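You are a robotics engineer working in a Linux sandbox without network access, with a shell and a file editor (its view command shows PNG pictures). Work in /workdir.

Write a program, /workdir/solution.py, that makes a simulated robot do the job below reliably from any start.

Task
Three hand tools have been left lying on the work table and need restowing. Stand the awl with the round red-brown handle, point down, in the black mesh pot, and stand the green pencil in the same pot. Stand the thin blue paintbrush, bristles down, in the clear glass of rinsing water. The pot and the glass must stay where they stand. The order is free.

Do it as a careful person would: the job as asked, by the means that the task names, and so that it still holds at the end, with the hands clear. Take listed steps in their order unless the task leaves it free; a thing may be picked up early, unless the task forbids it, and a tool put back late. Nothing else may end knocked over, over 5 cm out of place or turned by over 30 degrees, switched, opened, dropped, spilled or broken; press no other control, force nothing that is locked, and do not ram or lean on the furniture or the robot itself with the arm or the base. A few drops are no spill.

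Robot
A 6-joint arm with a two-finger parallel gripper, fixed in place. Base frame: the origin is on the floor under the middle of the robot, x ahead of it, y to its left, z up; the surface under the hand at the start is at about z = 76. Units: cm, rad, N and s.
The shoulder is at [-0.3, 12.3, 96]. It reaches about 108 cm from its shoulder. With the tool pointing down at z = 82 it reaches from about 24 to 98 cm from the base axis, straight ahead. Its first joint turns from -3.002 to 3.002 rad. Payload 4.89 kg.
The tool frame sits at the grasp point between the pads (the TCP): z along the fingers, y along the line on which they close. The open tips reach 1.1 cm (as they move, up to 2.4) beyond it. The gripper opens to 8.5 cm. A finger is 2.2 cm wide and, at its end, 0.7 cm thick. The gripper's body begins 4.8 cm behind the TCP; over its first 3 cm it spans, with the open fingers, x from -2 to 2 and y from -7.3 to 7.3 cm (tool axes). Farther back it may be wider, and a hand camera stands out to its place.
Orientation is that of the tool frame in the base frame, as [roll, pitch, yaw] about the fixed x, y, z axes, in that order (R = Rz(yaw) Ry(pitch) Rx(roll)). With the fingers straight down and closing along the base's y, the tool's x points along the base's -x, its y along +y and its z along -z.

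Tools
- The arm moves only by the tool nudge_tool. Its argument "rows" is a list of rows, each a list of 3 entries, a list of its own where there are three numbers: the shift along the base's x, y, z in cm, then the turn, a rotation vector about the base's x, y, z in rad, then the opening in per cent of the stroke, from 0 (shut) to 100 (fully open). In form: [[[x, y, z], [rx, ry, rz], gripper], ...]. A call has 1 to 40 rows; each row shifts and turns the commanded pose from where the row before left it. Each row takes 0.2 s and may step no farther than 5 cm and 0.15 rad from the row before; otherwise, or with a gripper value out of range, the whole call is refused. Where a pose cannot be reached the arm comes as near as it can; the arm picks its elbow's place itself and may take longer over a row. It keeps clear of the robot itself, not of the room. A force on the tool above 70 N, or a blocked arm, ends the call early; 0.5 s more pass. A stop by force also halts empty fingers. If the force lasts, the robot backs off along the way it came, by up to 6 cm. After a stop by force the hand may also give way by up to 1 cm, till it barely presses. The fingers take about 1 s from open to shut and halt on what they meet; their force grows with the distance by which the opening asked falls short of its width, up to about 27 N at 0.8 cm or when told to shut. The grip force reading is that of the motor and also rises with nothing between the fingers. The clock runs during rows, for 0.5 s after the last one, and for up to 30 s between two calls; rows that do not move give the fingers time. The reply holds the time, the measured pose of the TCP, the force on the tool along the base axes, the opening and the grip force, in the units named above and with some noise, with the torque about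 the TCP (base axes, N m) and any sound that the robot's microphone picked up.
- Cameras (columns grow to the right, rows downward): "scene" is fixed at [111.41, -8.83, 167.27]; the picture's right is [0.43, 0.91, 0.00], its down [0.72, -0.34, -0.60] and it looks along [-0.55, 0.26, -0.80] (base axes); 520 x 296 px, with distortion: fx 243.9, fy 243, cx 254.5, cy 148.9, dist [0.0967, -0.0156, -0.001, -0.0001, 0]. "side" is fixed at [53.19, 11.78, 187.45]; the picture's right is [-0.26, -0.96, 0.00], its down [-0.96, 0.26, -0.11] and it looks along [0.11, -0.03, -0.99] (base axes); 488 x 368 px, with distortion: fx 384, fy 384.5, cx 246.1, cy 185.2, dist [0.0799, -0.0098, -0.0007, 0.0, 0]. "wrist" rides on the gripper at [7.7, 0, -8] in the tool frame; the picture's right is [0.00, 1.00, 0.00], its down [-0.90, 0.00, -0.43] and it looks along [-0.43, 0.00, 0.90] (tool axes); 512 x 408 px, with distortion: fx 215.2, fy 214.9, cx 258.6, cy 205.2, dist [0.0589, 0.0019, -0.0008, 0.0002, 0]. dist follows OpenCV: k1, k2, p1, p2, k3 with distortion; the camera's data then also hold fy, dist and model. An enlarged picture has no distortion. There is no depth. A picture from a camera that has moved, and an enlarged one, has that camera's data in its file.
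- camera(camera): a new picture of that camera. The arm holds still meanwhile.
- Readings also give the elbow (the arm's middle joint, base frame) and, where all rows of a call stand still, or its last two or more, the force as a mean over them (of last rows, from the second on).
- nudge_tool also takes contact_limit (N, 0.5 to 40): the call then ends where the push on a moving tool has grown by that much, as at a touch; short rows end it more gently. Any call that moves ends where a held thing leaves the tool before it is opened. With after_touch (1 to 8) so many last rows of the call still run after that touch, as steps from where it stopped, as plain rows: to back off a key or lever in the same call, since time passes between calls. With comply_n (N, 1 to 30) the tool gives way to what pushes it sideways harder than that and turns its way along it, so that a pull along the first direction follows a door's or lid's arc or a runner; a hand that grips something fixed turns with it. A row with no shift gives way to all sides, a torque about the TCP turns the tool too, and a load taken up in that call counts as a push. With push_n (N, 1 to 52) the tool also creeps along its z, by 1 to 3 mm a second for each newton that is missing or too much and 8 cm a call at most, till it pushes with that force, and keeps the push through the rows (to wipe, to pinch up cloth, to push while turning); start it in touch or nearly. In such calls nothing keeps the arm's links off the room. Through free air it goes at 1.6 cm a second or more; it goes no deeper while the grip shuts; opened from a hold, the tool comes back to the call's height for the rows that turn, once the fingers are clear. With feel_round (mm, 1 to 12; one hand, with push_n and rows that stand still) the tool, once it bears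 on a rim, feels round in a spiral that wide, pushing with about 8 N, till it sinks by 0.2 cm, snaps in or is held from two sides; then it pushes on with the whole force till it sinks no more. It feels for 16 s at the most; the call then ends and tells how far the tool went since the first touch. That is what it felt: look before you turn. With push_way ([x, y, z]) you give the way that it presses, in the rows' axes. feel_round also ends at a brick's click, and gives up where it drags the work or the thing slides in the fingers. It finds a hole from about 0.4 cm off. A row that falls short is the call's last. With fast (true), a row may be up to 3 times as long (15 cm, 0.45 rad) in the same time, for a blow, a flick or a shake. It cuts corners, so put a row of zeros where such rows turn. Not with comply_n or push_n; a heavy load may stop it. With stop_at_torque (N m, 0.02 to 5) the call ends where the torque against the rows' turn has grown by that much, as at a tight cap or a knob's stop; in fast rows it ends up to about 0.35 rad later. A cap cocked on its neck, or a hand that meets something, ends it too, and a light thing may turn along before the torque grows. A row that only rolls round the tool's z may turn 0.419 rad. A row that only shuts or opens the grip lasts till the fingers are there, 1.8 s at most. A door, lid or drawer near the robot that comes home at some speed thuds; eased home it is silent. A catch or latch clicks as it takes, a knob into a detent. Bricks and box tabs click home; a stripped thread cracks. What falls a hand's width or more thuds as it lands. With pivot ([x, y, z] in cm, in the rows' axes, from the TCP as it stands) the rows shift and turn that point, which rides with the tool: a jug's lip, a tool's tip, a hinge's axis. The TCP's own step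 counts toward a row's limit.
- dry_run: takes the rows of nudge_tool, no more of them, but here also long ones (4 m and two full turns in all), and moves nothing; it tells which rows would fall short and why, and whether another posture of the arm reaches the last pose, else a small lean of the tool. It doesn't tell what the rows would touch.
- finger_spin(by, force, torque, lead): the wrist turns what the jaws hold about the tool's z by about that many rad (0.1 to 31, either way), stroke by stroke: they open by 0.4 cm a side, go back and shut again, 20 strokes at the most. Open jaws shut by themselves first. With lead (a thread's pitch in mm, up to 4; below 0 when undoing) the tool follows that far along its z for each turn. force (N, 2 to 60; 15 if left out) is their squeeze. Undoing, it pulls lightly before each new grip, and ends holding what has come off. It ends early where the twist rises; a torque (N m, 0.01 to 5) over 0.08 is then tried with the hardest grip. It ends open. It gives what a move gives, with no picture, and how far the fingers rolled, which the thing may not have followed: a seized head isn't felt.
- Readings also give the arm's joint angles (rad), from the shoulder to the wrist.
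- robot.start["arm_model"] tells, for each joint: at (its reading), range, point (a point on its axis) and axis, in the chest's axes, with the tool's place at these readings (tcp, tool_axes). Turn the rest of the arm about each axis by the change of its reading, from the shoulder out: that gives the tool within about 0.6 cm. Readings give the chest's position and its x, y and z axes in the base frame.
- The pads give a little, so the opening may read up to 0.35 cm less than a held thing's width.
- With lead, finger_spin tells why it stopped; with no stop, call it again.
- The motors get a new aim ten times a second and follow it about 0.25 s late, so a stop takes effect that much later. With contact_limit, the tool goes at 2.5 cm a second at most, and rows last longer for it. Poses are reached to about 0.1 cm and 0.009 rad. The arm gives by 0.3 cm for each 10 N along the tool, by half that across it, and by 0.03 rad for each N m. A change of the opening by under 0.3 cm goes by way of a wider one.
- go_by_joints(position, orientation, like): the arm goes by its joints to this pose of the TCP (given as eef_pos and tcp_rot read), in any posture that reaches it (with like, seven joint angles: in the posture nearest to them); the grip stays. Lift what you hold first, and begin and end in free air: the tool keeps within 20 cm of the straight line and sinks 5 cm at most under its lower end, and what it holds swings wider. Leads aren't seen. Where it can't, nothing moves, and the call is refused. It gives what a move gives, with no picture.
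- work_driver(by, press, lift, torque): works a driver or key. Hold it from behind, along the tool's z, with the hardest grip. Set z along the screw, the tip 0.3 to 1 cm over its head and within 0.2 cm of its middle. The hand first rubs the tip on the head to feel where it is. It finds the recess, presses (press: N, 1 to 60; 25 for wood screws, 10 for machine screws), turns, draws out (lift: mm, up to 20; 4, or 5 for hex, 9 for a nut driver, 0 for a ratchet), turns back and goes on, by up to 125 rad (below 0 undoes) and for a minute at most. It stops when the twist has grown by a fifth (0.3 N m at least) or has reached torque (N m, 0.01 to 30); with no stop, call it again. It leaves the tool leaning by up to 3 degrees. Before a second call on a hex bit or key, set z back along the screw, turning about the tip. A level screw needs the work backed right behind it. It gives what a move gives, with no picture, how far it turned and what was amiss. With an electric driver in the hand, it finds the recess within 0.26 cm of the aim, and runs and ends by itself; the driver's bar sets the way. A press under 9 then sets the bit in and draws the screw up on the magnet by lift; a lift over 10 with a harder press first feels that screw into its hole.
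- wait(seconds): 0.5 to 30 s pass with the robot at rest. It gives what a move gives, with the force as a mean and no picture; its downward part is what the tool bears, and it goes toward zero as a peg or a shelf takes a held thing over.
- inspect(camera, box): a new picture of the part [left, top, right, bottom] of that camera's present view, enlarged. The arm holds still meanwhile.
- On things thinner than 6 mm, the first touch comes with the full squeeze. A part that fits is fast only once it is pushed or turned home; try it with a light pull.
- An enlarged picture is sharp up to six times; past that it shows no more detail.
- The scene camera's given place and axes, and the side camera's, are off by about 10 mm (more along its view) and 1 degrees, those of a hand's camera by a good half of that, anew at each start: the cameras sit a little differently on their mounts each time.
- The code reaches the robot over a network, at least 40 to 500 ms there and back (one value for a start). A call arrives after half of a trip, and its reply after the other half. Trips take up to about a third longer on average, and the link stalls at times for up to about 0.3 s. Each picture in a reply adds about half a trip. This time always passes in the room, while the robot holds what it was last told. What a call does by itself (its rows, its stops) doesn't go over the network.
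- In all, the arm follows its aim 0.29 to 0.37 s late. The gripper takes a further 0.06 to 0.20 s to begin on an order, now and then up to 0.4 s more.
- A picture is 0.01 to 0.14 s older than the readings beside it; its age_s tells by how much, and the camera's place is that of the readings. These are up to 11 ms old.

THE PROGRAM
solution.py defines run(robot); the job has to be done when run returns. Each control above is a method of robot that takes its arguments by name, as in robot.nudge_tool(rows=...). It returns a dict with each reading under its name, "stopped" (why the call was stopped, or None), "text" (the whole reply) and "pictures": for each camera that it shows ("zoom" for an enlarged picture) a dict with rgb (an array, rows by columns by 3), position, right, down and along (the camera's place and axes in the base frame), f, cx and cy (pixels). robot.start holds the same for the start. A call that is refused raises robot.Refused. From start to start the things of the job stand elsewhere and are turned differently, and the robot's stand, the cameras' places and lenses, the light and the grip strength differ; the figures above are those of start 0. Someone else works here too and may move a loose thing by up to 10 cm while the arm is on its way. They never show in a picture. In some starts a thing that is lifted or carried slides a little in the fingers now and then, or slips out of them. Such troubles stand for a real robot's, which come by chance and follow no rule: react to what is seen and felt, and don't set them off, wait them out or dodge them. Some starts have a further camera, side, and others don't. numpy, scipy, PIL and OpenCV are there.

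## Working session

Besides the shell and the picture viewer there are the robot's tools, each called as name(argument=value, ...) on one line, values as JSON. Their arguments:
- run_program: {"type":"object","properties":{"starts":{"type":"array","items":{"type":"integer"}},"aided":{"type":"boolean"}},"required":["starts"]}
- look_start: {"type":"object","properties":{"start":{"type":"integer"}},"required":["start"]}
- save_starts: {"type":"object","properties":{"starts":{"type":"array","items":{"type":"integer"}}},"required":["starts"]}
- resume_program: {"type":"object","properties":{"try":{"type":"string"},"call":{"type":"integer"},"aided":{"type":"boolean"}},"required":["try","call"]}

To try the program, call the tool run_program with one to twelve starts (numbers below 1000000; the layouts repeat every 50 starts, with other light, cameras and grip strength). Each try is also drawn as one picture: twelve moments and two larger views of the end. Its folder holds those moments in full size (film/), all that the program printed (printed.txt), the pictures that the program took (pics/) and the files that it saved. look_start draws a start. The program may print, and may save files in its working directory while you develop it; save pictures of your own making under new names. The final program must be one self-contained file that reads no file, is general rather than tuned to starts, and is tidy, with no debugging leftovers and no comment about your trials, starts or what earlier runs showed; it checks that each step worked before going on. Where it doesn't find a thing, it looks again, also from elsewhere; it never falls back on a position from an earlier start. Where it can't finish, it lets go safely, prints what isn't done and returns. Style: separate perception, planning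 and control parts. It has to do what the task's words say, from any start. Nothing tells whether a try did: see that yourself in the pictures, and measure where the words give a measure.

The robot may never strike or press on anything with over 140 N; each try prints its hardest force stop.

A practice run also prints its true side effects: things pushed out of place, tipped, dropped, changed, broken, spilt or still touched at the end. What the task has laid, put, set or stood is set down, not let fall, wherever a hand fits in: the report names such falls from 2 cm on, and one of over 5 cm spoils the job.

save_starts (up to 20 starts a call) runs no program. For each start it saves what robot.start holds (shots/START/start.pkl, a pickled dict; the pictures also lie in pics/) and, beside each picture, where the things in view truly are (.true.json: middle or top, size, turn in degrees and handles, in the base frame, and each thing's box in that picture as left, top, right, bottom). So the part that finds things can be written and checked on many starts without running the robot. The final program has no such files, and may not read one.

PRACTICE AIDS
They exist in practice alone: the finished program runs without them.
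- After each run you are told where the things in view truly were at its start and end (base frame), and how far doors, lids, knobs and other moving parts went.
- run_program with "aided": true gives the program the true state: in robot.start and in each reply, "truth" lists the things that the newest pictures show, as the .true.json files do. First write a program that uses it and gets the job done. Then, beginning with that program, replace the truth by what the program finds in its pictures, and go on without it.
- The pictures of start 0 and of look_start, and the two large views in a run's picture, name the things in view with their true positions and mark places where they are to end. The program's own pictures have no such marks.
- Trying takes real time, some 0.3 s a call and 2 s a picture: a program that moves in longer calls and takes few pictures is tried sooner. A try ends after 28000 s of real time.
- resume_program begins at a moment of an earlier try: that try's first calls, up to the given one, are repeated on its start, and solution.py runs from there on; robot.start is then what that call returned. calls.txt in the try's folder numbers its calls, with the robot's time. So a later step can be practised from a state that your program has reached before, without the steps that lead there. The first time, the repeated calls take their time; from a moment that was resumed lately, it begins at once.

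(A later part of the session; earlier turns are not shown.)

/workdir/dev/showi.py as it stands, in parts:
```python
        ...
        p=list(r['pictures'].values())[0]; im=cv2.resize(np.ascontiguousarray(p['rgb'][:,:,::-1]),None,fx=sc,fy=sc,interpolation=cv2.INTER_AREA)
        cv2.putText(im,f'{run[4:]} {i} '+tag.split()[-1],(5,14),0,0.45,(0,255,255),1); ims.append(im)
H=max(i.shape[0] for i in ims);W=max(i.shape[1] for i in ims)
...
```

View /workdir/runs/020_start27/film.png

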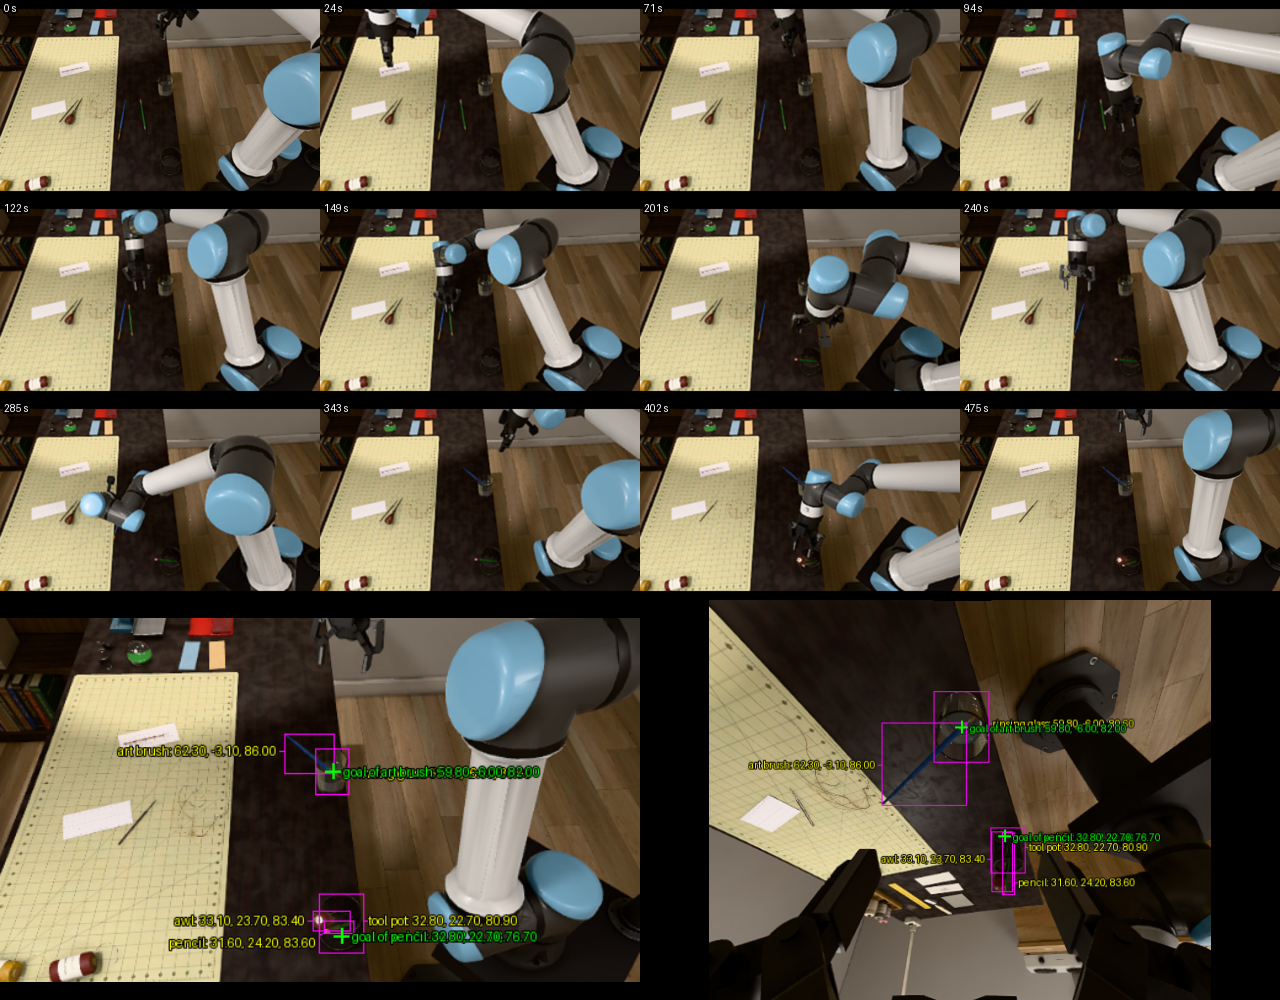

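```bash
cd /workdir; cat > dev/pk.py <<'E'
import sys,glob,cv2,numpy as np
out=sys.argv[1]; n=int(sys.argv[2]); ims=[]
for a in sys.argv[3:]:
    run,t=a.split(':')
    for i in t.split(','):
        f=glob.glob(f'runs/{run}/pics/{int(i):03d}_*.png')[0]
        im=cv2.imread(f); s=380/max(im.shape[:2]); im=cv2.resize(im,None,fx=s,fy=s,interpolation=cv2.INTER_AREA)
        im=(255*(im/255.)**0.75).astype(np.uint8)
        im=np.pad(im,((0,max(0,305-im.shape[0])),(0,380-im.shape[1]),(0,0)))[:305]
        cv2.putText(im,f'{run[4:]} {i}',(5,14),0,0.5,(0,255,255),1); ims.append(im)
while len(ims)%n: ims.append(ims[0]*0)
cv2.imwrite(out,np.vstack([np.hstack(ims[i:i+n]) for i in range(0,len(ims),n)]))
E
python dev/pk.py dev/m1.png 4 020_start20:50,58,66,69 020_start22:51,58,67,70 020_start27:53,60,68,71
for s in 20 23 28; do echo "== $s"; ls runs/020_start$s/pics/ | grep png | tr '\n' ' '; echo; done
```

```text
== 20
000_scene.png 000_side.png 000_wrist.png 003_wrist.png 007_wrist.png 010_wrist.png 014_wrist.png 017_wrist.png 021_wrist.png 024_wrist.png 028_wrist.png 032_wrist.png 036_wrist.png 037_zoom.png 041_wrist.png 044_wrist.png 045_zoom.png 050_wrist.png 058_wrist.png 066_wrist.png 069_wrist.png 074_wrist.png 078_wrist.png 081_wrist.png 082_zoom.png 086_wrist.png 090_wrist.png 093_wrist.png 094_zoom.png 098_wrist.png 101_wrist.png 106_wrist.png 113_wrist.png 120_wrist.png 125_wrist.png 137_wrist.png 140_wrist.png 143_wrist.png 144_zoom.png 149_wrist.png 156_wrist.png 162_wrist.png 168_wrist.png 179_wrist.png 182_wrist.png 185_wrist.png 186_zoom.png 191_wrist.png 198_wrist.png 201_wrist.png 205_wrist.png 209_wrist.png 212_wrist.png 213_zoom.png 217_wrist.png 220_wrist.png 223_wrist.png 224_zoom.png 228_wrist.png 231_wrist.png 234_wrist.png 237_wrist.png 240_wrist.png 244_wrist.png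 247_wrist.png 250_wrist.png 256_wrist.png 261_wrist.png 268_wrist.png 273_wrist.png 283_wrist.png 287_wrist.png 290_wrist.png 291_zoom.png 294_wrist.png 297_wrist.png 300_wrist.png 301_zoom.png 305_wrist.png 308_wrist.png 311_wrist.png 312_zoom.png 
== 23
000_scene.png 000_side.png 000_wrist.png 003_wrist.png 007_wrist.png 010_wrist.png 014_wrist.png 017_wrist.png 021_wrist.png 024_wrist.png 028_wrist.png 032_wrist.png 036_wrist.png 037_zoom.png 041_wrist.png 044_wrist.png 045_zoom.png 051_wrist.png 058_wrist.png 067_wrist.png 072_wrist.png 085_wrist.png 088_wrist.png 092_wrist.png 093_zoom.png 098_wrist.png 105_wrist.png 119_wrist.png 122_wrist.png 127_wrist.png 134_wrist.png 140_wrist.png 146_wrist.png 157_wrist.png 160_wrist.png 164_wrist.png 165_zoom.png 169_wrist.png 173_wrist.png 178_wrist.png 185_wrist.png 190_wrist.png 201_wrist.png 204_wrist.png 208_wrist.png 209_zoom.png 212_wrist.png 217_wrist.png 220_wrist.png 221_zoom.png 225_wrist.png 228_wrist.png 231_wrist.png 232_zoom.png 
== 28
000_scene.png 000_side.png 000_wrist.png 003_wrist.png 007_wrist.png 010_wrist.png 014_wrist.png 017_wrist.png 021_wrist.png 024_wrist.png 028_wrist.png 032_wrist.png 036_wrist.png 037_zoom.png 041_wrist.png 044_wrist.png 045_zoom.png 050_wrist.png 058_wrist.png 065_wrist.png 076_wrist.png 080_wrist.png 084_wrist.png 085_zoom.png 090_wrist.png 097_wrist.png 104_wrist.png 109_wrist.png 121_wrist.png 124_wrist.png 128_wrist.png 129_zoom.png 134_wrist.png 140_wrist.png 146_wrist.png 152_wrist.png 163_wrist.png 166_wrist.png 170_wrist.png 171_zoom.png 174_wrist.png 178_wrist.png 181_wrist.png 182_zoom.png 186_wrist.png 189_wrist.png 192_wrist.png 193_zoom.png 
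```

View /workdir/dev/m1.png

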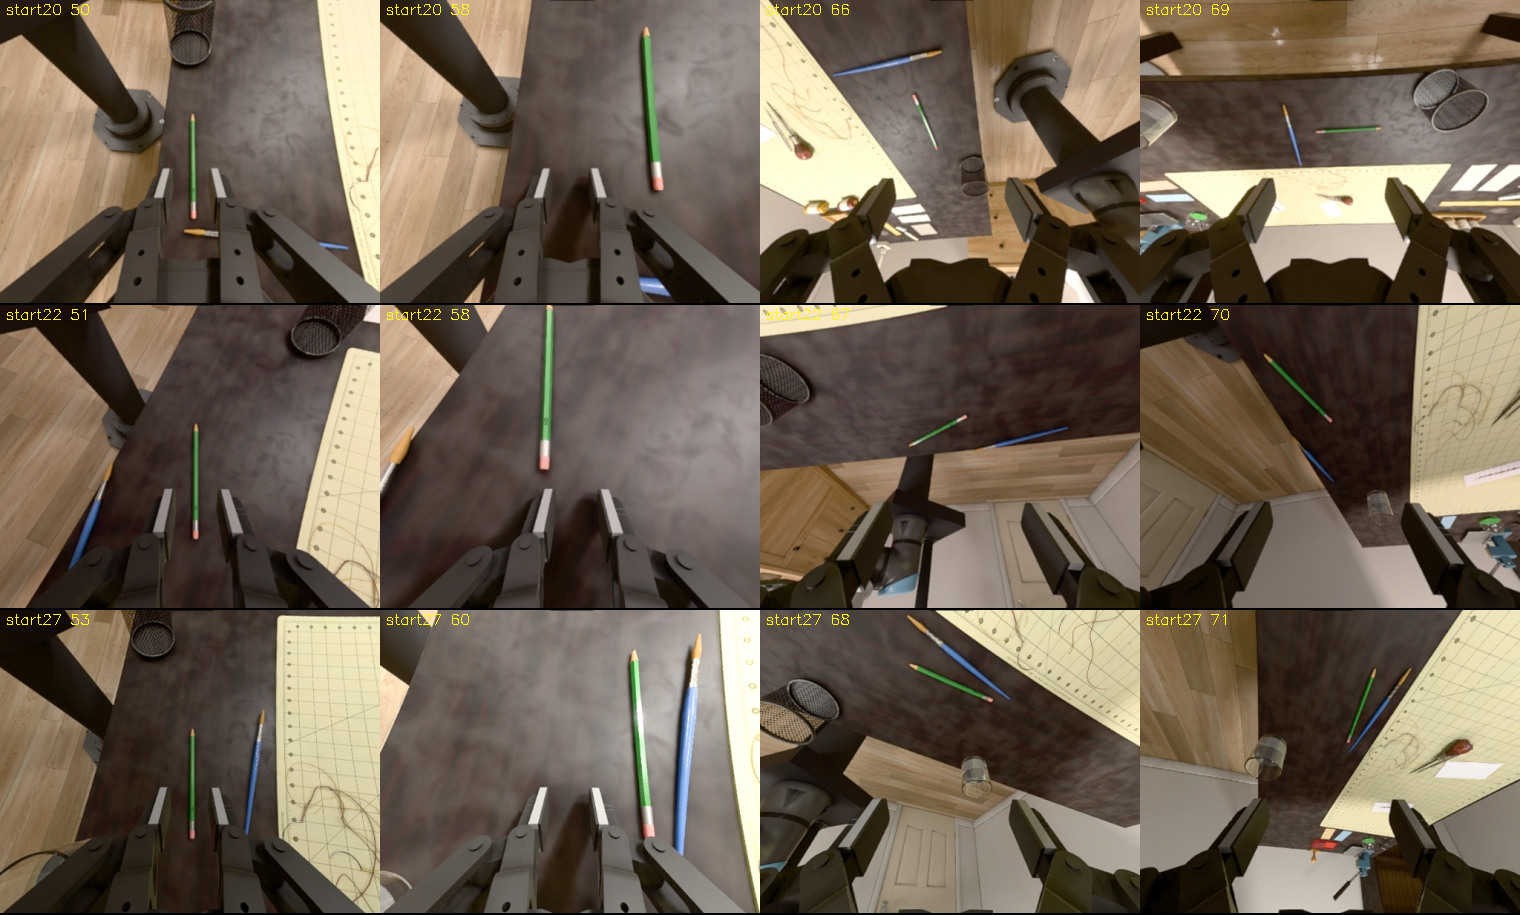

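```bash
cd /workdir; ls runs/020_start27/pics/ | grep png | tail -36 | tr '\n' ' '; python dev/pk.py dev/m1.png 4 020_start23:98,105,119,122 020_start28:58,65,76,85 020_start20:191,198,201,205,228,231,250,256; grep -n "" runs/020_start28/calls.txt | sed -n 48,70p | tr '\n' ';'
```

```text
107_wrist.png 110_wrist.png 114_wrist.png 115_zoom.png 120_wrist.png 127_wrist.png 138_wrist.png 141_wrist.png 146_wrist.png 149_wrist.png 153_wrist.png 157_wrist.png 162_wrist.png 169_wrist.png 175_wrist.png 181_wrist.png 192_wrist.png 195_wrist.png 198_wrist.png 199_zoom.png 204_wrist.png 209_wrist.png 216_wrist.png 221_wrist.png 232_wrist.png 235_wrist.png 238_wrist.png 239_zoom.png 243_wrist.png 246_wrist.png 249_wrist.png 250_zoom.png 254_wrist.png 257_wrist.png 260_wrist.png 261_zoom.png 48:48 96.0 s camera;49:49 97.6 s nudge_tool;50:50 97.7 s dry_run;51:51 100.5 s nudge_tool;52:52 100.6 s dry_run;53:53 103.6 s nudge_tool;54:54 103.6 s camera;55:55 104.0 s dry_run;56:56 107.0 s nudge_tool;57:57 108.6 s wait;58:58 109.9 s nudge_tool;59:59 112.6 s nudge_tool;60:60 114.4 s nudge_tool;61:61 114.5 s dry_run;62:62 116.3 s nudge_tool;63:63 116.3 s camera;64:64 116.6 s dry_run;65:65 120.8 s nudge_tool;66:66 120.8 s camera;67:67 121.1 s dry_run;68:68 128.7 s nudge_tool;69:69 128.7 s camera;70:70 129.1 s inspect;
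```

View /workdir/dev/m1.png

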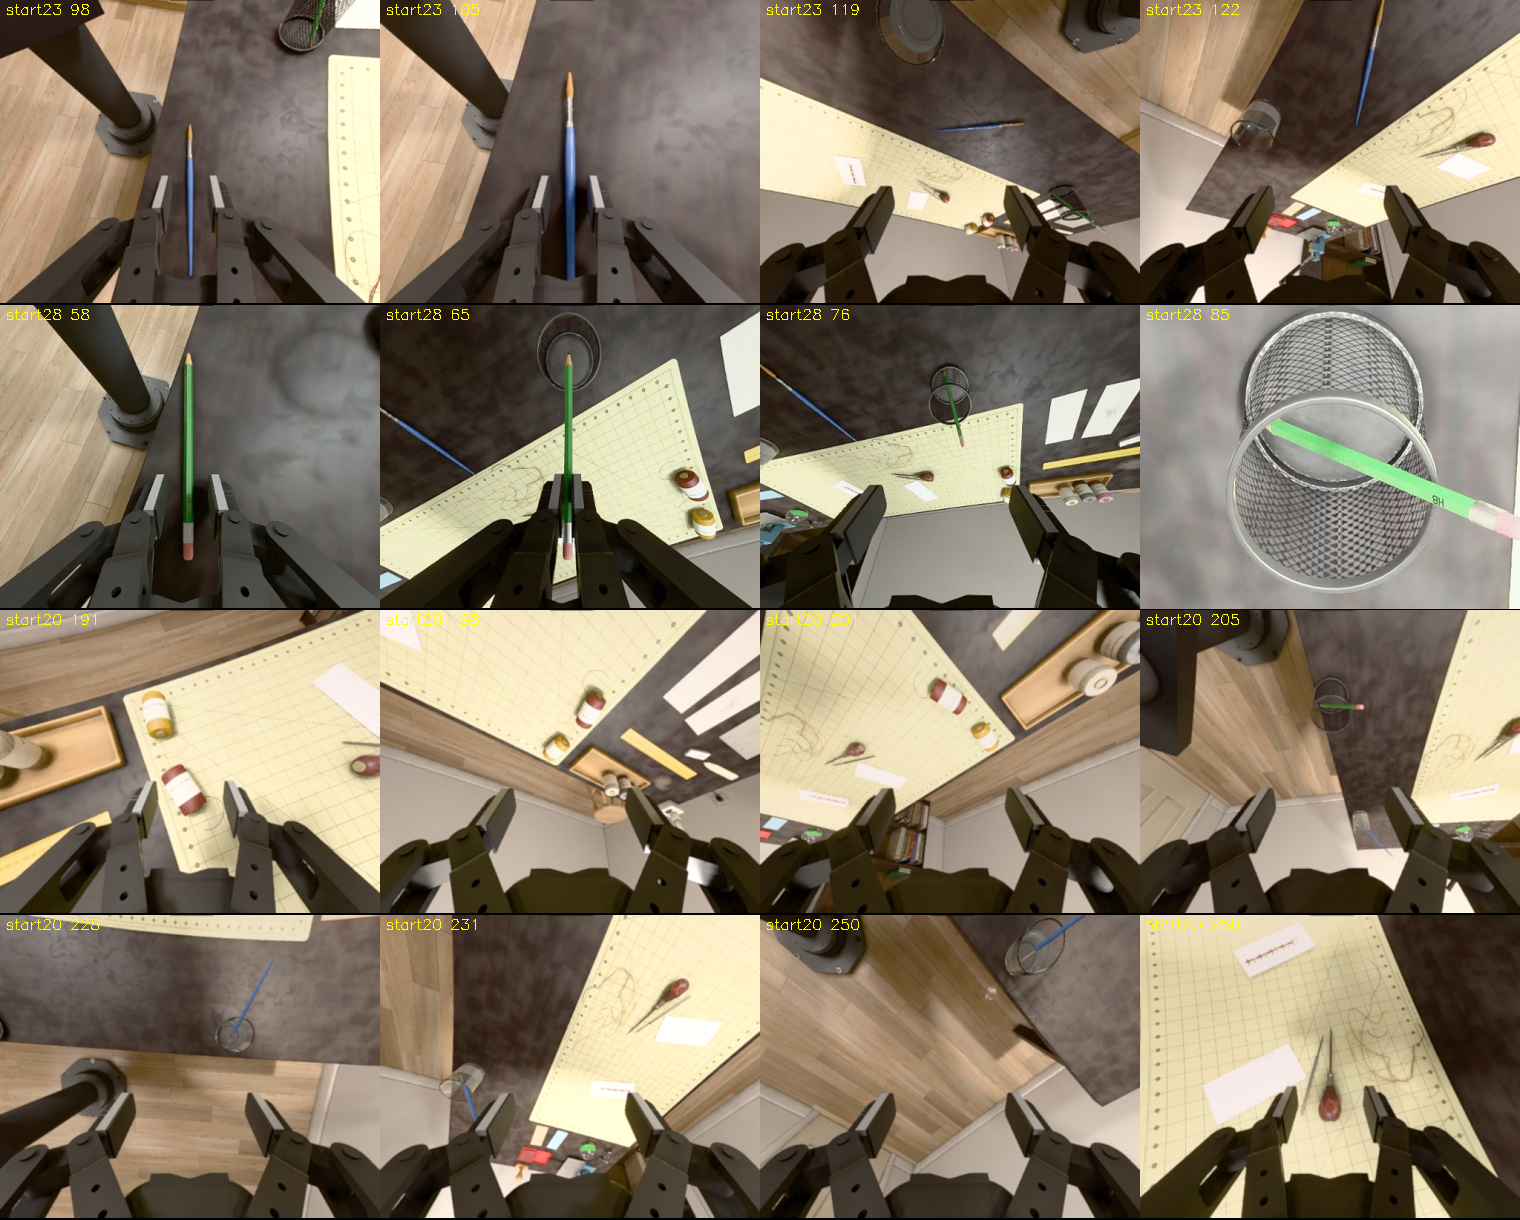

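```bash
cd /workdir; cat dev/p1c_tools.py
```

```text
# ======================================================================================
# Perception: the tools
# ======================================================================================

@dataclass
class Sighting:
    rod: Rod
    evidence: float   # length that looks like the tool less length that does not, over all views
    seen: float       # length in view, over all views
    colour: float     # how plainly its paint shows in the second best view, or in the only one

    @property
    def score(self):
        return self.evidence / (self.seen + 0.25 * self.rod.kind.length)

    @property
    def is_plain(self):
        """Good enough for a tool that lies in the open."""
        return self.score > 0.17 and self.colour > 0.3

    @property
    def is_fair(self):
        """Good enough for a tool that is partly hidden in its vessel."""
        return self.score > 0.03 and self.colour > 0.15


def likeness(views, kind, tips, axes):
    """Evidence, length in view and colour (see Sighting), with a row for each of many placings of a tool.

    Its painted part must have the colour that its surroundings lack, or a glare; the rest must be a ridge.
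    """
    spacing = 0.3
    stations = np.arange(spacing / 2, kind.length, spacing)
    painted = ramp(np.minimum(stations - kind.paint.span[0], kind.paint.span[1] - stations), -spacing / 2, spacing / 2)
    own_radius = kind.radius(stations)
    from_widest = stations - stations[np.argmax(own_radius)]
    points = tips[:, None] + stations[:, None] * axes[:, None]
    evidence, seen, shown = np.zeros(len(tips)), np.zeros(len(tips)), np.zeros((len(views), len(tips)))
    for index, view in enumerate(views):
        middle = view.project(points)
        free = view.read(view.free, middle)
        if not free.any():
            continue
        rays = points - view.camera.pos
        normal = np.cross(axes[:, None], unit(rays))
        bulge = np.sqrt(np.maximum(own_radius.max() ** 2 - from_widest ** 2 * (normal ** 2).sum(axis=2), 0))
        radius = np.maximum(own_radius, bulge)   # seen from its end, the widest part hides others
        free *= np.maximum(painted, bulge < own_radius + 0.2)
        across = 10 * (view.project(points + 0.1 * unit(normal)) - middle)
        flank = radius + 0.12 + 1.8 * np.linalg.norm(rays, axis=2) / view.focal[0]
        left, inner_left, inner_right, right = (
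            (middle + offset[..., None] * across).astype(np.float32)
            for offset in (-flank, -0.65 * radius, 0.65 * radius, flank))
        paint = view.painted(kind.paint)
        inner = [view.read(paint, pixels) for pixels in (inner_left, middle, inner_right)]
        beside = np.maximum(view.read(paint, left), view.read(paint, right))
        contrast = np.maximum(np.mean(inner, axis=0) - beside, 0)
        colour = ramp(np.array(inner), 0, 0.8).mean(axis=0) * 1.3 * contrast / (contrast + 0.45)
        over_left, over_right = (view.read(view.tone, middle) - view.read(view.tone, side) for side in (left, right))
        ridge = np.maximum((over_left * over_right).mean(axis=2), 0)
        glare = ramp(np.minimum(over_left, over_right).min(axis=2), 0.1, 0.5)
        shown[index] = (free * painted * colour).sum(axis=1) / ((free * painted).sum(axis=1) + 1)
        has_colour = ramp(shown[index], 0.15, 0.5)[:, None]
        coat = np.maximum(colour, 0.65 * glare * has_colour) - 0.35
        bare = has_colour * (0.7 * ridge / (ridge + 0.03) - 0.25 - 0.7 * colour)
        evidence += spacing * (free * (painted * coat + (1 - painted) * bare)).sum(axis=1)
        seen += spacing * free.sum(axis=1)
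    return np.column_stack([evidence, seen, np.sort(shown, axis=0)[-2:].min(axis=0)])


def likeliest(views, rods):
    rows = likeness(views, rods[0].kind, np.array([rod.tip for rod in rods]), np.array([rod.axis for rod in rods]))
    best = np.argmax(rows[:, 0])
    return Sighting(rods[best], *rows[best])


def fit_rod(views, rod, station, freedoms, stiffness=0.0):
    """Shift a placing, from coarse to fine, till it is most like the views.

    A freedom is a first step, as the shifts of the tip and of the station, which keeps its distance
    from the tip. Stiffness is the evidence that it costs to go one such step from the given placing.
    """
    ends, freedoms = rod.at(np.array([0.0, station])), np.array(freedoms)
    grid = np.array(list(product((0, -1, 1, -2, 2), repeat=len(freedoms))), float)
    values = np.zeros(len(freedoms))
    for scale in (1, 0.5, 0.25, 0.1):
        tried = values + scale * grid
        tips, pivots = (ends + np.tensordot(tried, freedoms, 1)).transpose(1, 0, 2)
        axes = unit(pivots - tips)
        rows = likeness(views, rod.kind, pivots - station * axes, axes)
        best = np.argmax(rows[:, 0] - (stiffness * tried ** 2).sum(axis=1))
        values = tried[best]
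    return Sighting(Rod(rod.kind, pivots[best] - station * axes[best], axes[best]), *rows[best])


def lying_rod(kind, table, place, azimuth):
    """The tool lying with the middle of its painted part over the place and its tail toward the azimuth."""
    slope = (kind.rest[1] - kind.rest[0]) / kind.length
    axis = np.sqrt(1 - slope ** 2) * heading(azimuth) + slope * UP
    return Rod(kind, np.r_[(place - np.mean(kind.paint.span) * axis)[:2], table + kind.rest[0]], axis)


def painted_spots(views, kind, patch, height, count):
    """Places where a streak of the tool's colour and size stands out at this height."""
    total, cover = 0, 0
    for view in views:
        image, valid = view.level_picture(patch, height, ramp(view.painted(kind.paint), 0, 1.5))
        total, cover = total + image * valid, cover + valid
    paint = (total / (cover + 0.3)).astype(np.float32)
    half = np.ptp(kind.paint.span) / 2
    cells = int((half + 1.5) / patch.step)
    offset = Patch(np.zeros(2), np.full(2, 2 * cells + 0.5), 1).points(0) - (cells, cells, 0)
    response = np.zeros_like(paint)
    for azimuth in np.linspace(0, np.pi, 24, endpoint=False):
        along, across = (patch.step * offset @ heading(a) for a in (azimuth, azimuth + np.pi / 2))
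        outside = np.maximum(np.abs(along) - half, np.abs(across) - kind.radius(np.mean(kind.paint.span)))
        core, border = outside < 0.1, (outside > 0.4) & (outside < 1.2)
        kernel = core / core.sum() - border / border.sum()
        response = np.maximum(response, cv2.filter2D(paint, -1, kernel, borderType=cv2.BORDER_CONSTANT))
    spots = []
    for _ in range(count):
        _, best, _, cell = cv2.minMaxLoc(response)
        if best > 0.06:
            spots.append(patch.place(cell, height))
        cv2.circle(response, cell, int(4 / patch.step), 0, -1)
    return spots


def fit_lying(views, rod, stiffness=0.0):
    along = unit(level(rod.axis))
    side = np.cross(UP, along)
    return fit_rod(views, rod, np.mean(rod.kind.paint.span),
                   [(0.7 * along, 0.7 * along), (0.25 * side, 0.25 * side), (0.4 * side, 0 * side)],
                   np.array([stiffness, 0, 0]))


def find_lying(views, kind, patch, table, count=4):
    """Sightings of the tool lying on the patch, best first."""
    height = lying_rod(kind, table, np.zeros(3), 0).at(np.mean(kind.paint.span))[2]
    found = []
    for spot in painted_spots(views, kind, patch, height, count):
        first = likeliest(views, [lying_rod(kind, table, spot, a) for a in np.radians(np.arange(0, 360, 2.5))]).rod
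        other_way = lying_rod(kind, table, spot, np.arctan2(-first.axis[1], -first.axis[0]))
        found.append(max((fit_lying(views, rod) for rod in (first, other_way)), key=lambda seen: seen.evidence))
    return sorted(found, key=lambda seen: -seen.score)


def fit_held(view, held):
    """The held tool, given and found in the base frame.

    The camera sees a slide much as it sees a swing between the pads. The tool's weight tells them
    apart: it slides tip first, and swings away from the camera.
    """
    side = view.hand.rot[:, 1]
    away = np.cross(side, held.axis)
    away *= np.sign(away @ view.hand.rot[:, 2])
    station = (view.hand.pos + 1.5 * view.hand.rot[:, 2] - held.tip) @ held.axis
    fits = []
    for way, freedom, stiffness in ((-held.axis, (1.1 * held.axis, 1.1 * held.axis), 0.05),
                                    (away, (1.3 * away, 0 * away), 0.3)):
        fit = fit_rod([view], held, station, [freedom, (0.2 * side, 0.08 * side)], np.array([stiffness, 0.01]))
        fits.append((fit.evidence - 2 * max(0.0, (held.tip - fit.rod.tip) @ way - 0.3), fit))
    return max(fits, key=lambda entry: entry[0])[1]


def standing_rod(kind, foot, azimuth, skew=0.0):
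    """The tool at rest in its vessel: shaft on the rim at the azimuth, tip at the wall across, or skew of that."""
    vessel = kind.vessel
    tip = foot + vessel.floor * UP - (vessel.floor_radius - kind.radius(0)) * heading(azimuth + skew)
    reach = vessel.bore - 1.2 * kind.radius(1.2 * (vessel.height - vessel.floor))
    return Rod(kind, tip, unit(foot + vessel.height * UP + reach * heading(azimuth) - tip))


def find_standing(views, kind, foot):
    """The likeliest way for the tool to be standing in its vessel, tip down."""
    first = likeliest(views, [standing_rod(kind, foot, azimuth, skew) for azimuth, skew in
                              product(np.radians(np.arange(0, 360, 5)), np.radians(np.arange(-60, 61, 15)))]).rod
    x, y = 0.25 * np.eye(3)[:2]
    return fit_rod(views, first, 1.2 * kind.vessel.height, [(x, 0 * x), (y, 0 * y), (0 * x, x), (0 * y, y)], 0.02)


def painted_bodies(views, kind, foot):
    """The two largest bodies of the tool's colour in the space round a vessel, as (middle, long axis)."""
    patch = Patch.about(foot, 15, 0.3)
    points = np.stack([patch.points(foot[2] + height) for height in np.arange(0, 22, patch.step)])
    paint = np.min([view.read(view.painted(kind.paint), view.project(np.vstack(points))) for view in views], axis=0)
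    paint = ramp(paint, 0, 1).reshape(points.shape[:3])
    core, border = (ndimage.gaussian_filter(paint, (0.5 * kind.radius(kind.grips[0]) + spread) / patch.step)
                    for spread in (0, 0.8))
    labels, _ = ndimage.label(core - border > 0.15)
    clouds = (points[labels == label + 1] for label in np.argsort(-np.bincount(labels.ravel())[1:])[:2])
    return [(cloud.mean(axis=0), np.linalg.eigh(np.cov(cloud.T))[1][:, -1]) for cloud in clouds if len(cloud) > 20]


def find_askew(views, kind, foot):
    """The plainest sighting of the tool in, on or by the vessel, pointing any way; None if there is none."""
    ways = [np.cos(rise) * heading(azimuth) + np.sin(rise) * UP
            for azimuth, rise in np.radians(list(product(range(0, 360, 12), range(-72, 73, 12))))]
    station, found = np.mean(kind.paint.span), []
    for middle, long_axis in painted_bodies(views, kind, foot):
        rod = likeliest(views, [Rod(kind, middle - (station + shift) * axis, axis)
                                for axis in (long_axis, -long_axis, *ways) for shift in (0, -2, 2)]).rod
        for step in (0.7, 0.3):
            x, y = step * np.linalg.svd(rod.axis[None])[2][1:]
            rod = fit_rod(views, rod, station, [(x, 0 * x), (y, 0 * y), (x / 2, x / 2), (y / 2, y / 2)]).rod
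            seen = fit_rod(views, rod, station, [(2 * step * rod.axis,) * 2])
            rod = seen.rod
        found.append(seen)
    return max((seen for seen in found if seen.is_plain), key=lambda seen: seen.evidence, default=None)


def refutes(askew, standing, view_count):
    """Whether a free sighting is both better than that of the tool standing, and different from it."""
    station = np.mean(askew.rod.kind.paint.span)
    differs = (distance(askew.rod.at(station), standing.rod.at(station)) > 2.5
               or abs(askew.rod.axis @ standing.rod.axis) < np.cos(0.16))
    return differs and askew.evidence > standing.evidence + 1.2 * view_count
```

```bash
cd /workdir; cat dev/p4_job.py
```

```text
# ======================================================================================
# The job
# ======================================================================================

GROUND = Patch(np.array([10.0, -60.0]), np.array([120.0, 75.0]), 0.18)   # all that the arm can reach of the table
MESH_TEXTURE, TOOL_HELD = 0.05, 0.08
MAX_SETBACKS, MAX_TOURS, MAX_CHECKS = 10, 5, 4


class Job:
    def __init__(self, robot):
        self.robot, self.world = robot, World()
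        self.hand = Hand(robot)
        self.eyes = Eyes(robot, self.hand)
        self.planner = Planner(Kinematics(robot.start), self.world)
        self.tours = 0
        self.calibrated = False
        self.done = set()                           # tools that were seen standing in their vessels
        self.askew = set()                          # tools that lean on a vessel in some other way
        self.homes = {}                             # where each tool was first seen lying
        self.leads = {kind: [] for kind in TOOLS}   # places at which to look for a tool that is not in sight
        self.doubted = set()                        # vessels that need a new look
        self.setbacks = dict.fromkeys(TOOLS, 0)
        self.held = None                            # the tool in the hand, in the tool frame
        self.slot = None                            # its way into its vessel

    def run(self):
        try:
            for _ in range(MAX_CHECKS):
                while self.tools_to_do():
                    kind = self.tools_to_do()[0]
                    if not self.attempt(self.stow, kind):
                        self.setbacks[kind] += 1
                checked = [self.attempt(self.check_vessel, vessel) for vessel in (POT, GLASS)]
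                if all(checked) and not self.tools_to_do():
                    break
        finally:
            self.let_go()
        for kind in TOOLS:
            print(f"{'Done' if kind in self.done else 'NOT DONE'}: the {kind.name} in the {kind.vessel.name}")

    def let_go(self):
        """End with the hand empty and clear of everything."""
        for _ in range(3):
            if self.attempt(self.lay_down):
                break
        self.attempt(self.rise)

    def tools_to_do(self):
        """The tool in the hand comes first, and one that keeps giving trouble comes last."""
        kinds = [kind for kind in TOOLS if kind not in self.done and self.setbacks[kind] < MAX_SETBACKS]
        return sorted(kinds, key=lambda kind: (not self.holds(kind), self.setbacks[kind] // 3))

    def attempt(self, step, *arguments):
        """Do a step; after a setback, get the hand out of the way. Tells whether the step worked."""
        try:
            step(*arguments)
            return True
        except (Setback, self.robot.Refused) as trouble:
            print(f"Setback: {trouble}")
        if step != self.recover:
            self.attempt(self.recover)
        return False

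    def stow(self, kind):
        if not self.holds(kind) or self.slot is None:
            self.lay_down()
        for vessel in (POT, GLASS):
            if vessel in self.doubted:
                self.check_vessel(vessel)
        if len(self.world.vessels) < 2 and (kind.vessel not in self.world.vessels or self.tours < 2):
            self.survey()
        if kind.vessel not in self.world.vessels:
            raise Setback(f"the {kind.vessel.name} was not found")
        if kind in self.done:
            return
        if self.held is None:
            if kind in self.askew:
                self.rescue(kind)
            if kind not in self.world.lying:
                self.search(kind)
            self.pick_up(kind)
        self.stand_up()
        self.check_vessel(kind.vessel)
        if kind not in self.done:
            raise Setback(f"the {kind.name} is not seen standing in the {kind.vessel.name}")

    # ---- moving

    def holds(self, kind):
        return self.held is not None and self.held.kind is kind

    def grips(self, kind):
        """Whether the gap between the fingers is that of this tool."""
        widths = 2 * kind.radius(np.array(kind.grips))
        return 0.5 * widths.min() < self.hand.width < widths.max() + 0.3

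    def require_reach(self, poses, culprit):
        """Have the robot check a way beforehand; if it fails, later plans shun the pose that it served."""
        if not self.hand.can_follow(poses):
            self.planner.shunned.append(culprit)
            raise Setback("the arm cannot follow a move")

    def travel(self, goal):
        try:
            poses = self.planner.route(self.hand.pose, self.hand.joints, goal, self.hand.width, self.held)
            self.require_reach(poses, goal)
            self.hand.go(poses)
        except Setback:
            if self.held is None or self.grips(self.held.kind):
                self.planner.shunned.append(goal)
            raise

    def rise(self):
        poses = self.planner.way_up(self.hand.pose, self.hand.width, self.held)
        if poses:
            self.hand.feel(poses, force=8)

    def recover(self):
        self.hand.rest(1.0)
        if self.held is not None and not self.grips(self.held.kind):
            kind, below = self.held.kind, level(self.held.moved(self.hand.pose).middle) + self.world.table * UP
            print(f"The {kind.name} has left the fingers")
            self.leads[kind] = [below]
            self.doubted.update(vessel for vessel, foot in self.world.vessels.items() if distance(foot, below) < 15)
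            self.held = None
            self.hand.set_width(self.hand.width + 2)
            self.hand.feel([self.hand.pose.shifted(UP - 4 * self.hand.pose.rot[:, 2])], force=8)
        self.rise()

    # ---- finding things

    def look_from(self, pose):
        """The view from the pose in a list, which is empty if the arm does not get there."""
        if self.held is None and self.hand.width < STROKE - 0.5:
            self.hand.set_width(STROKE)
        return [self.eyes.look()] if self.attempt(self.travel, pose) else []

    def look_round(self, target, reach, count=2):
        """Views of the target from different sides."""
        views = []
        for _ in range(count + 4):
            views += self.look_from(self.planner.side_view(target, reach, self.hand.joints, self.held,
                                                           [view.hand for view in views]))
            if len(views) == count:
                return views
        raise Setback("the arm did not get to its viewpoints")

    def survey(self):
        """Look over the whole table for whatever is missing."""
        if self.tours == MAX_TOURS:
            raise Setback("the table has been searched in vain")
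        poses = self.planner.survey(self.hand.joints, self.held, self.tours)
        self.tours += 1
        views = [view for pose in poses for view in self.look_from(pose)]
        if len(views) < 3:
            raise Setback("the arm did not get to its viewpoints")
        if not self.calibrated:
            mount, surface, agreed = calibrate(views, GROUND, self.world.table + MAT)
            if agreed < 60:
                raise Setback("the views of the table do not agree")
            self.eyes.mount, self.world.table, self.calibrated = mount, surface - MAT, True
        for kind in TOOLS:
            if not (kind in self.world.lying or kind in self.done | self.askew or self.holds(kind)):
                sightings = find_lying(views, kind, GROUND, self.world.table)
                self.leads[kind] = [seen.rod.middle for seen in sightings if seen.score > 0.05][:3]
                self.note_lying(sightings)
        if len(self.world.vessels) < 2:
            for _, middle in find_rims(views, GROUND, self.world.table + (POT.rim + GLASS.rim) / 2, 1.0, 5):
                known = any(distance(level(middle), level(foot)) < 6 for foot in self.world.vessels.values())
                if len(self.world.vessels) < 2 and not known:
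                    self.attempt(self.identify_vessel, middle)
        things = [*self.world.vessels.values(), *(rod.middle for rod in self.world.lying.values())]
        if self.world.edge is None and len(things) > 2:
            self.world.edge = find_edge(views, replace(GROUND, step=0.4), self.world.table,
                                        self.planner.arm.base, np.array(things))

    def note_lying(self, sightings):
        """Take the best of the plain sightings as the tool's place; tells whether there is one."""
        plain = [seen.rod for seen in sightings if seen.is_plain]
        if plain:
            self.world.lying[plain[0].kind] = plain[0]
            self.homes.setdefault(plain[0].kind, plain[0])
        return bool(plain)

    def search(self, kind):
        """Find a tool that is not in sight: near where it may be, else all over the table."""
        if not self.leads[kind]:
            self.survey()
        while self.leads[kind] and kind not in self.world.lying:
            lead = self.leads[kind].pop(0)
            self.note_lying(find_lying(self.look_round(lead, 38), kind, Patch.about(lead, 28, 0.15), self.world.table))
        if kind not in self.world.lying:
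            self.doubted.update(self.world.vessels)
            raise Setback(f"the {kind.name} was not found")

    def identify_vessel(self, middle):
        """Look closely at what may be a rim, and tell mesh from glass."""
        views = self.look_round(middle - 3 * UP, 30)
        score, middle = find_rims(views, Patch.about(middle, 8, 0.1), middle[2], 0.3)[0]
        close_view = self.eyes.enlarge(views[-1], middle - 3 * UP, 7)
        foot = level(middle) + self.world.table * UP
        vessel = POT if mesh_texture(close_view, foot) > MESH_TEXTURE else GLASS
        if rim_is_real(score, close_view, middle) and vessel not in self.world.vessels:
            self.world.vessels[vessel] = foot
            self.take_stock(views, vessel, likeliest_rim(views, self.world, vessel)[1])

    def check_vessel(self, vessel):
        """See where the vessel is and what stands in it; what is missed is looked for once more, from elsewhere."""
        found = False
        for _ in range(2 if vessel in self.world.vessels else 0):
            views = self.look_round(self.world.vessels[vessel] + 9 * UP, 33, 3)
            score, foot = likeliest_rim(views, self.world, vessel)
            if rim_is_real(score, self.eyes.enlarge(views[-1], foot + 6 * UP, 7), foot + vessel.rim * UP):
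                found = True
                if self.take_stock(views, vessel, foot):
                    break
            self.planner.shunned += [view.hand for view in views]
        self.doubted.discard(vessel)
        if not found:
            self.world.vessels.pop(vessel, None)
            self.askew.clear()
            self.done = {kind for kind in self.done if kind.vessel is not vessel}

    def take_stock(self, views, vessel, foot):
        """Note the vessel's place and the tools at it; tells whether all of them are as they should be."""
        shift, self.world.vessels[vessel] = foot - self.world.vessels[vessel], foot
        for kind, rod in self.world.standing.items():
            if vessel_gap(rod.spheres(), vessel, foot - shift) < 1.5:
                self.world.standing[kind] = rod.shifted(shift)
        elsewhere = {kind for kind in (*self.done, *self.world.lying) if kind.vessel is not vessel}
        return all([self.account_for(kind, views, vessel) for kind in TOOLS
                    if kind not in elsewhere and not self.holds(kind)])

    def account_for(self, kind, views, vessel):
        """Note whether the tool stands in the vessel, leans on it or lies by it; False asks for a second look."""
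        foot, seen_lying = self.world.vessels[vessel], kind in self.world.lying
        askew = None if seen_lying else find_askew(views, kind, foot)
        leans = askew is not None and self.planner.leans(askew.rod)
        if kind.vessel is vessel:
            seen = find_standing(views, kind, foot)
            if (seen.is_plain if seen_lying else seen.is_fair) and not (leans and refutes(askew, seen, len(views))):
                self.note_standing(seen.rod, self.done)
                return True
        if leans:
            self.note_standing(askew.rod, self.askew)
            self.homes.setdefault(kind, lying_rod(kind, self.world.table, foot, 0))
            return False
        last = self.world.standing.get(kind)
        missed = last is not None and vessel_gap(last.spheres(), vessel, foot) < 1.5
        if askew is not None:
            self.leads[kind] = [level(askew.rod.middle) + self.world.table * UP]
            self.world.standing.pop(kind, None)
        elif missed and kind in self.done | self.askew:
            self.leads[kind] = [foot]
        if missed or askew is not None:
            self.done.discard(kind)
            self.askew.discard(kind)
        return not missed

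    def note_standing(self, rod, group):
        """Note a tool at a vessel as done or as askew."""
        self.done.discard(rod.kind)
        self.askew.discard(rod.kind)
        group.add(rod.kind)
        self.world.standing[rod.kind] = rod
        self.world.lying.pop(rod.kind, None)

    def watch_vessels(self, view, vessels):
        """Make sure that those of the vessels that are in view stand where they stood."""
        for vessel in vessels:
            if vessel in self.world.vessels and rim_in_view(view, self.world, vessel) > 0.6:
                if not vessel_in_place(view, self.world, vessel):
                    self.doubted.add(vessel)
                    self.planner.shunned.append(view.hand)
                    raise Setback(f"the {vessel.name} is not seen where it stood")

    # ---- picking up

    def lose_sight_of(self, kind, why):
        self.leads[kind] = [self.world.lying.pop(kind).middle]
        raise Setback(f"the {kind.name} {why}")

    def hover_over(self, kind):
        """Go over the tool till a look from there bears out the planned grasp."""
        grasp = self.planner.grasp(self.world.lying[kind], self.hand.joints)
        for _ in range(4):
            if abs(self.hand.width - grasp.opening) > 0.3:
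                self.hand.set_width(grasp.opening)
            self.travel(grasp.hover)
            view, near = self.eyes.look(), Patch.about(self.world.lying[kind].middle, 22, 0.15)
            if not self.note_lying(find_lying([view], kind, near, self.world.table, 2)):
                self.planner.shunned.append(grasp.hover)
                self.lose_sight_of(kind, "is not where it lay")
            self.watch_vessels(view, (POT, GLASS))
            last, grasp = grasp, self.planner.grasp(self.world.lying[kind], self.hand.joints)
            if grasp.hover.is_near(last.hover, 2.0, 0.12) and grasp.opening == last.opening:
                self.require_reach([grasp.hover, grasp.pose], grasp.pose)
                self.hand.go([grasp.hover])
                return grasp
        raise Setback(f"the looks at the {kind.name} do not agree")

    def reach_down(self, kind, grasp):
        """Lower the open fingers round the tool; for a thin one, feel for the table."""
        blocked = self.hand.feel([grasp.pose.shifted(1.2 * UP)])
        if not blocked:
            touched = self.hand.feel([grasp.pose.shifted(-0.6 * kind.is_thin * UP)], step=0.25)
            blocked = touched and self.hand.pose.pos[2] > grasp.pose.pos[2] + 0.55
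            if touched:
                self.hand.go([self.hand.pose.shifted(0.08 * UP)])
        if blocked:
            self.planner.shunned.append(grasp.pose)
            self.doubted.update(self.world.vessels)
            raise Setback(f"the hand met something on its way down to the {kind.name}")

    def pick_up(self, kind):
        grasp = self.hover_over(kind)
        self.world.standing.pop(kind, None)
        width = 2 * kind.radius(kind.grips[0])
        try:
            slot = self.planner.slot(grasp.held, width, self.planner.arm.joints(grasp.hover))
        except Setback:
            self.planner.shunned.append(grasp.pose)
            raise
        self.reach_down(kind, grasp)
        planned = self.world.lying[kind]
        if planned.axis @ grasp.pose.rot[:, 0] > 0:
            planned = planned.reversed()
        seen = fit_lying([self.eyes.look()], planned, 0.06)
        between = seen.rod.moved(self.hand.pose.inverse())
        held = pinched(between)
        aside = abs(between.at((np.array([0, 0, 1.8]) - between.tip) @ between.axis)[1])
        if not seen.is_fair or aside > (grasp.opening - width) / 2 or distance(held.tip, grasp.held.tip) > 1.2:
            self.planner.shunned.append(grasp.pose)
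            self.lose_sight_of(kind, "is not between the fingers")
        self.hand.set_width(0)
        if not self.grips(kind):
            self.hand.set_width(grasp.opening)
            self.planner.shunned.append(grasp.pose)
            self.lose_sight_of(kind, "was missed")
        del self.world.lying[kind]
        self.held, self.slot = held, slot
        way = self.planner.lift(replace(grasp, pose=self.hand.pose, held=held), self.hand.width)
        self.hand.go(way if self.hand.can_follow(way) else [grasp.hover], step=3.0)

    def rescue(self, kind):
        """Take a tool off the vessel on which it has come to lean, and lay it on the table."""
        rod = self.world.standing[kind]
        grasp = self.planner.rescue(rod, self.hand.joints)
        way_out = self.planner.way_out(grasp.pose, rod)
        self.hand.set_width(grasp.opening)
        self.travel(grasp.hover)
        self.require_reach([grasp.pose, *way_out], grasp.pose)
        self.doubted.update(vessel for vessel, foot in self.world.vessels.items() if distance(foot, rod.middle) < 20)
        self.planner.shunned.append(grasp.pose)
        if not self.hand.feel([grasp.pose]):
            self.hand.set_width(0)
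        if not self.grips(kind):
            self.hand.set_width(grasp.opening)
            self.hand.feel([grasp.hover], force=8)
            raise Setback(f"the leaning {kind.name} was missed")
        self.askew.discard(kind)
        del self.world.standing[kind]
        self.held, self.slot = grasp.held, None
        if self.hand.feel(way_out, force=5):
            raise Setback(f"the {kind.name} did not come away freely")
        self.rise()
        self.lay_down()

    def lay_down(self):
        """Lay the held tool flat on the table."""
        if self.held is None:
            return
        kind = self.held.kind
        self.require_grip()
        hover, pose = self.planner.laying(self.held, self.homes[kind], self.hand.joints)
        self.travel(hover)
        self.hand.feel([pose], force=4)
        self.require_grip()
        self.leads[kind] = [self.held.moved(self.hand.pose).middle]
        self.held = None
        self.hand.set_width(kind.openings[0])
        self.rise()

    # ---- standing up

    def plan_stand(self):
        """Keep to the chosen slot while it is good, and choose another once it is not."""
        if self.planner.slot_cost(self.held, self.hand.width, self.slot, self.hand.joints) > 2.5:
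            self.slot = self.planner.slot(self.held, self.hand.width, self.hand.joints)
        return self.planner.stand(self.held, self.slot)

    def require_grip(self):
        if not self.grips(self.held.kind):
            raise Setback(f"the {self.held.kind.name} is no longer held")

    def line_up(self):
        """Bring the tool to the vessel, and see how the two lie."""
        kind = self.held.kind
        self.require_grip()
        self.travel(self.plan_stand().view)
        view = self.eyes.look()
        seen = fit_held(view, self.held.moved(view.hand))
        if seen.score < TOOL_HELD:
            self.hand.rest()
            self.lay_down()
            raise Setback(f"the {kind.name} is not seen as it was gripped")
        self.held = pinched(seen.rod.moved(view.hand.inverse()))
        self.watch_vessels(view, (kind.vessel,))
        return self.plan_stand()

    def stand_up(self):
        kind, hand = self.held.kind, self.hand
        way = self.line_up()
        self.travel(way.entry)
        self.require_reach([way.inside, way.down, *way.leaning, way.away], way.down)
        if hand.feel([way.inside]):
            self.require_grip()
            self.doubted.add(kind.vessel)
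            raise Setback(f"the {kind.name} met something at the mouth of the {kind.vessel.name}")
        self.watch_vessels(self.eyes.look(), (kind.vessel,))
        touched = hand.feel([way.down.shifted(1.2 * UP)]) or hand.feel([way.down.shifted(-2.2 * UP)], 2.5, 0.25)
        self.require_grip()
        short = hand.pose.pos[2] - way.down.pos[2]
        if not touched or short > 2.5:
            self.doubted.add(kind.vessel)
            self.planner.shunned.append(way.down)
            raise Setback(f"the {kind.name} did not meet the floor of the {kind.vessel.name}")
        self.held = self.held.shifted(-short * self.held.axis)
        way = self.planner.stand(self.held, self.slot)
        hand.feel(way.leaning, force=4)
        self.require_grip()
        self.world.standing[kind] = standing_rod(kind, self.world.vessels[kind.vessel], self.slot.azimuth)
        self.leads[kind] = [self.world.vessels[kind.vessel]]
        self.held = None
        self.doubted.add(kind.vessel)
        hand.set_width(hand.width + 2)
        hand.rest()
        hand.go([way.away, way.away.shifted(3 * UP)], step=2.0)


def run(robot):
    Job(robot).run()
```

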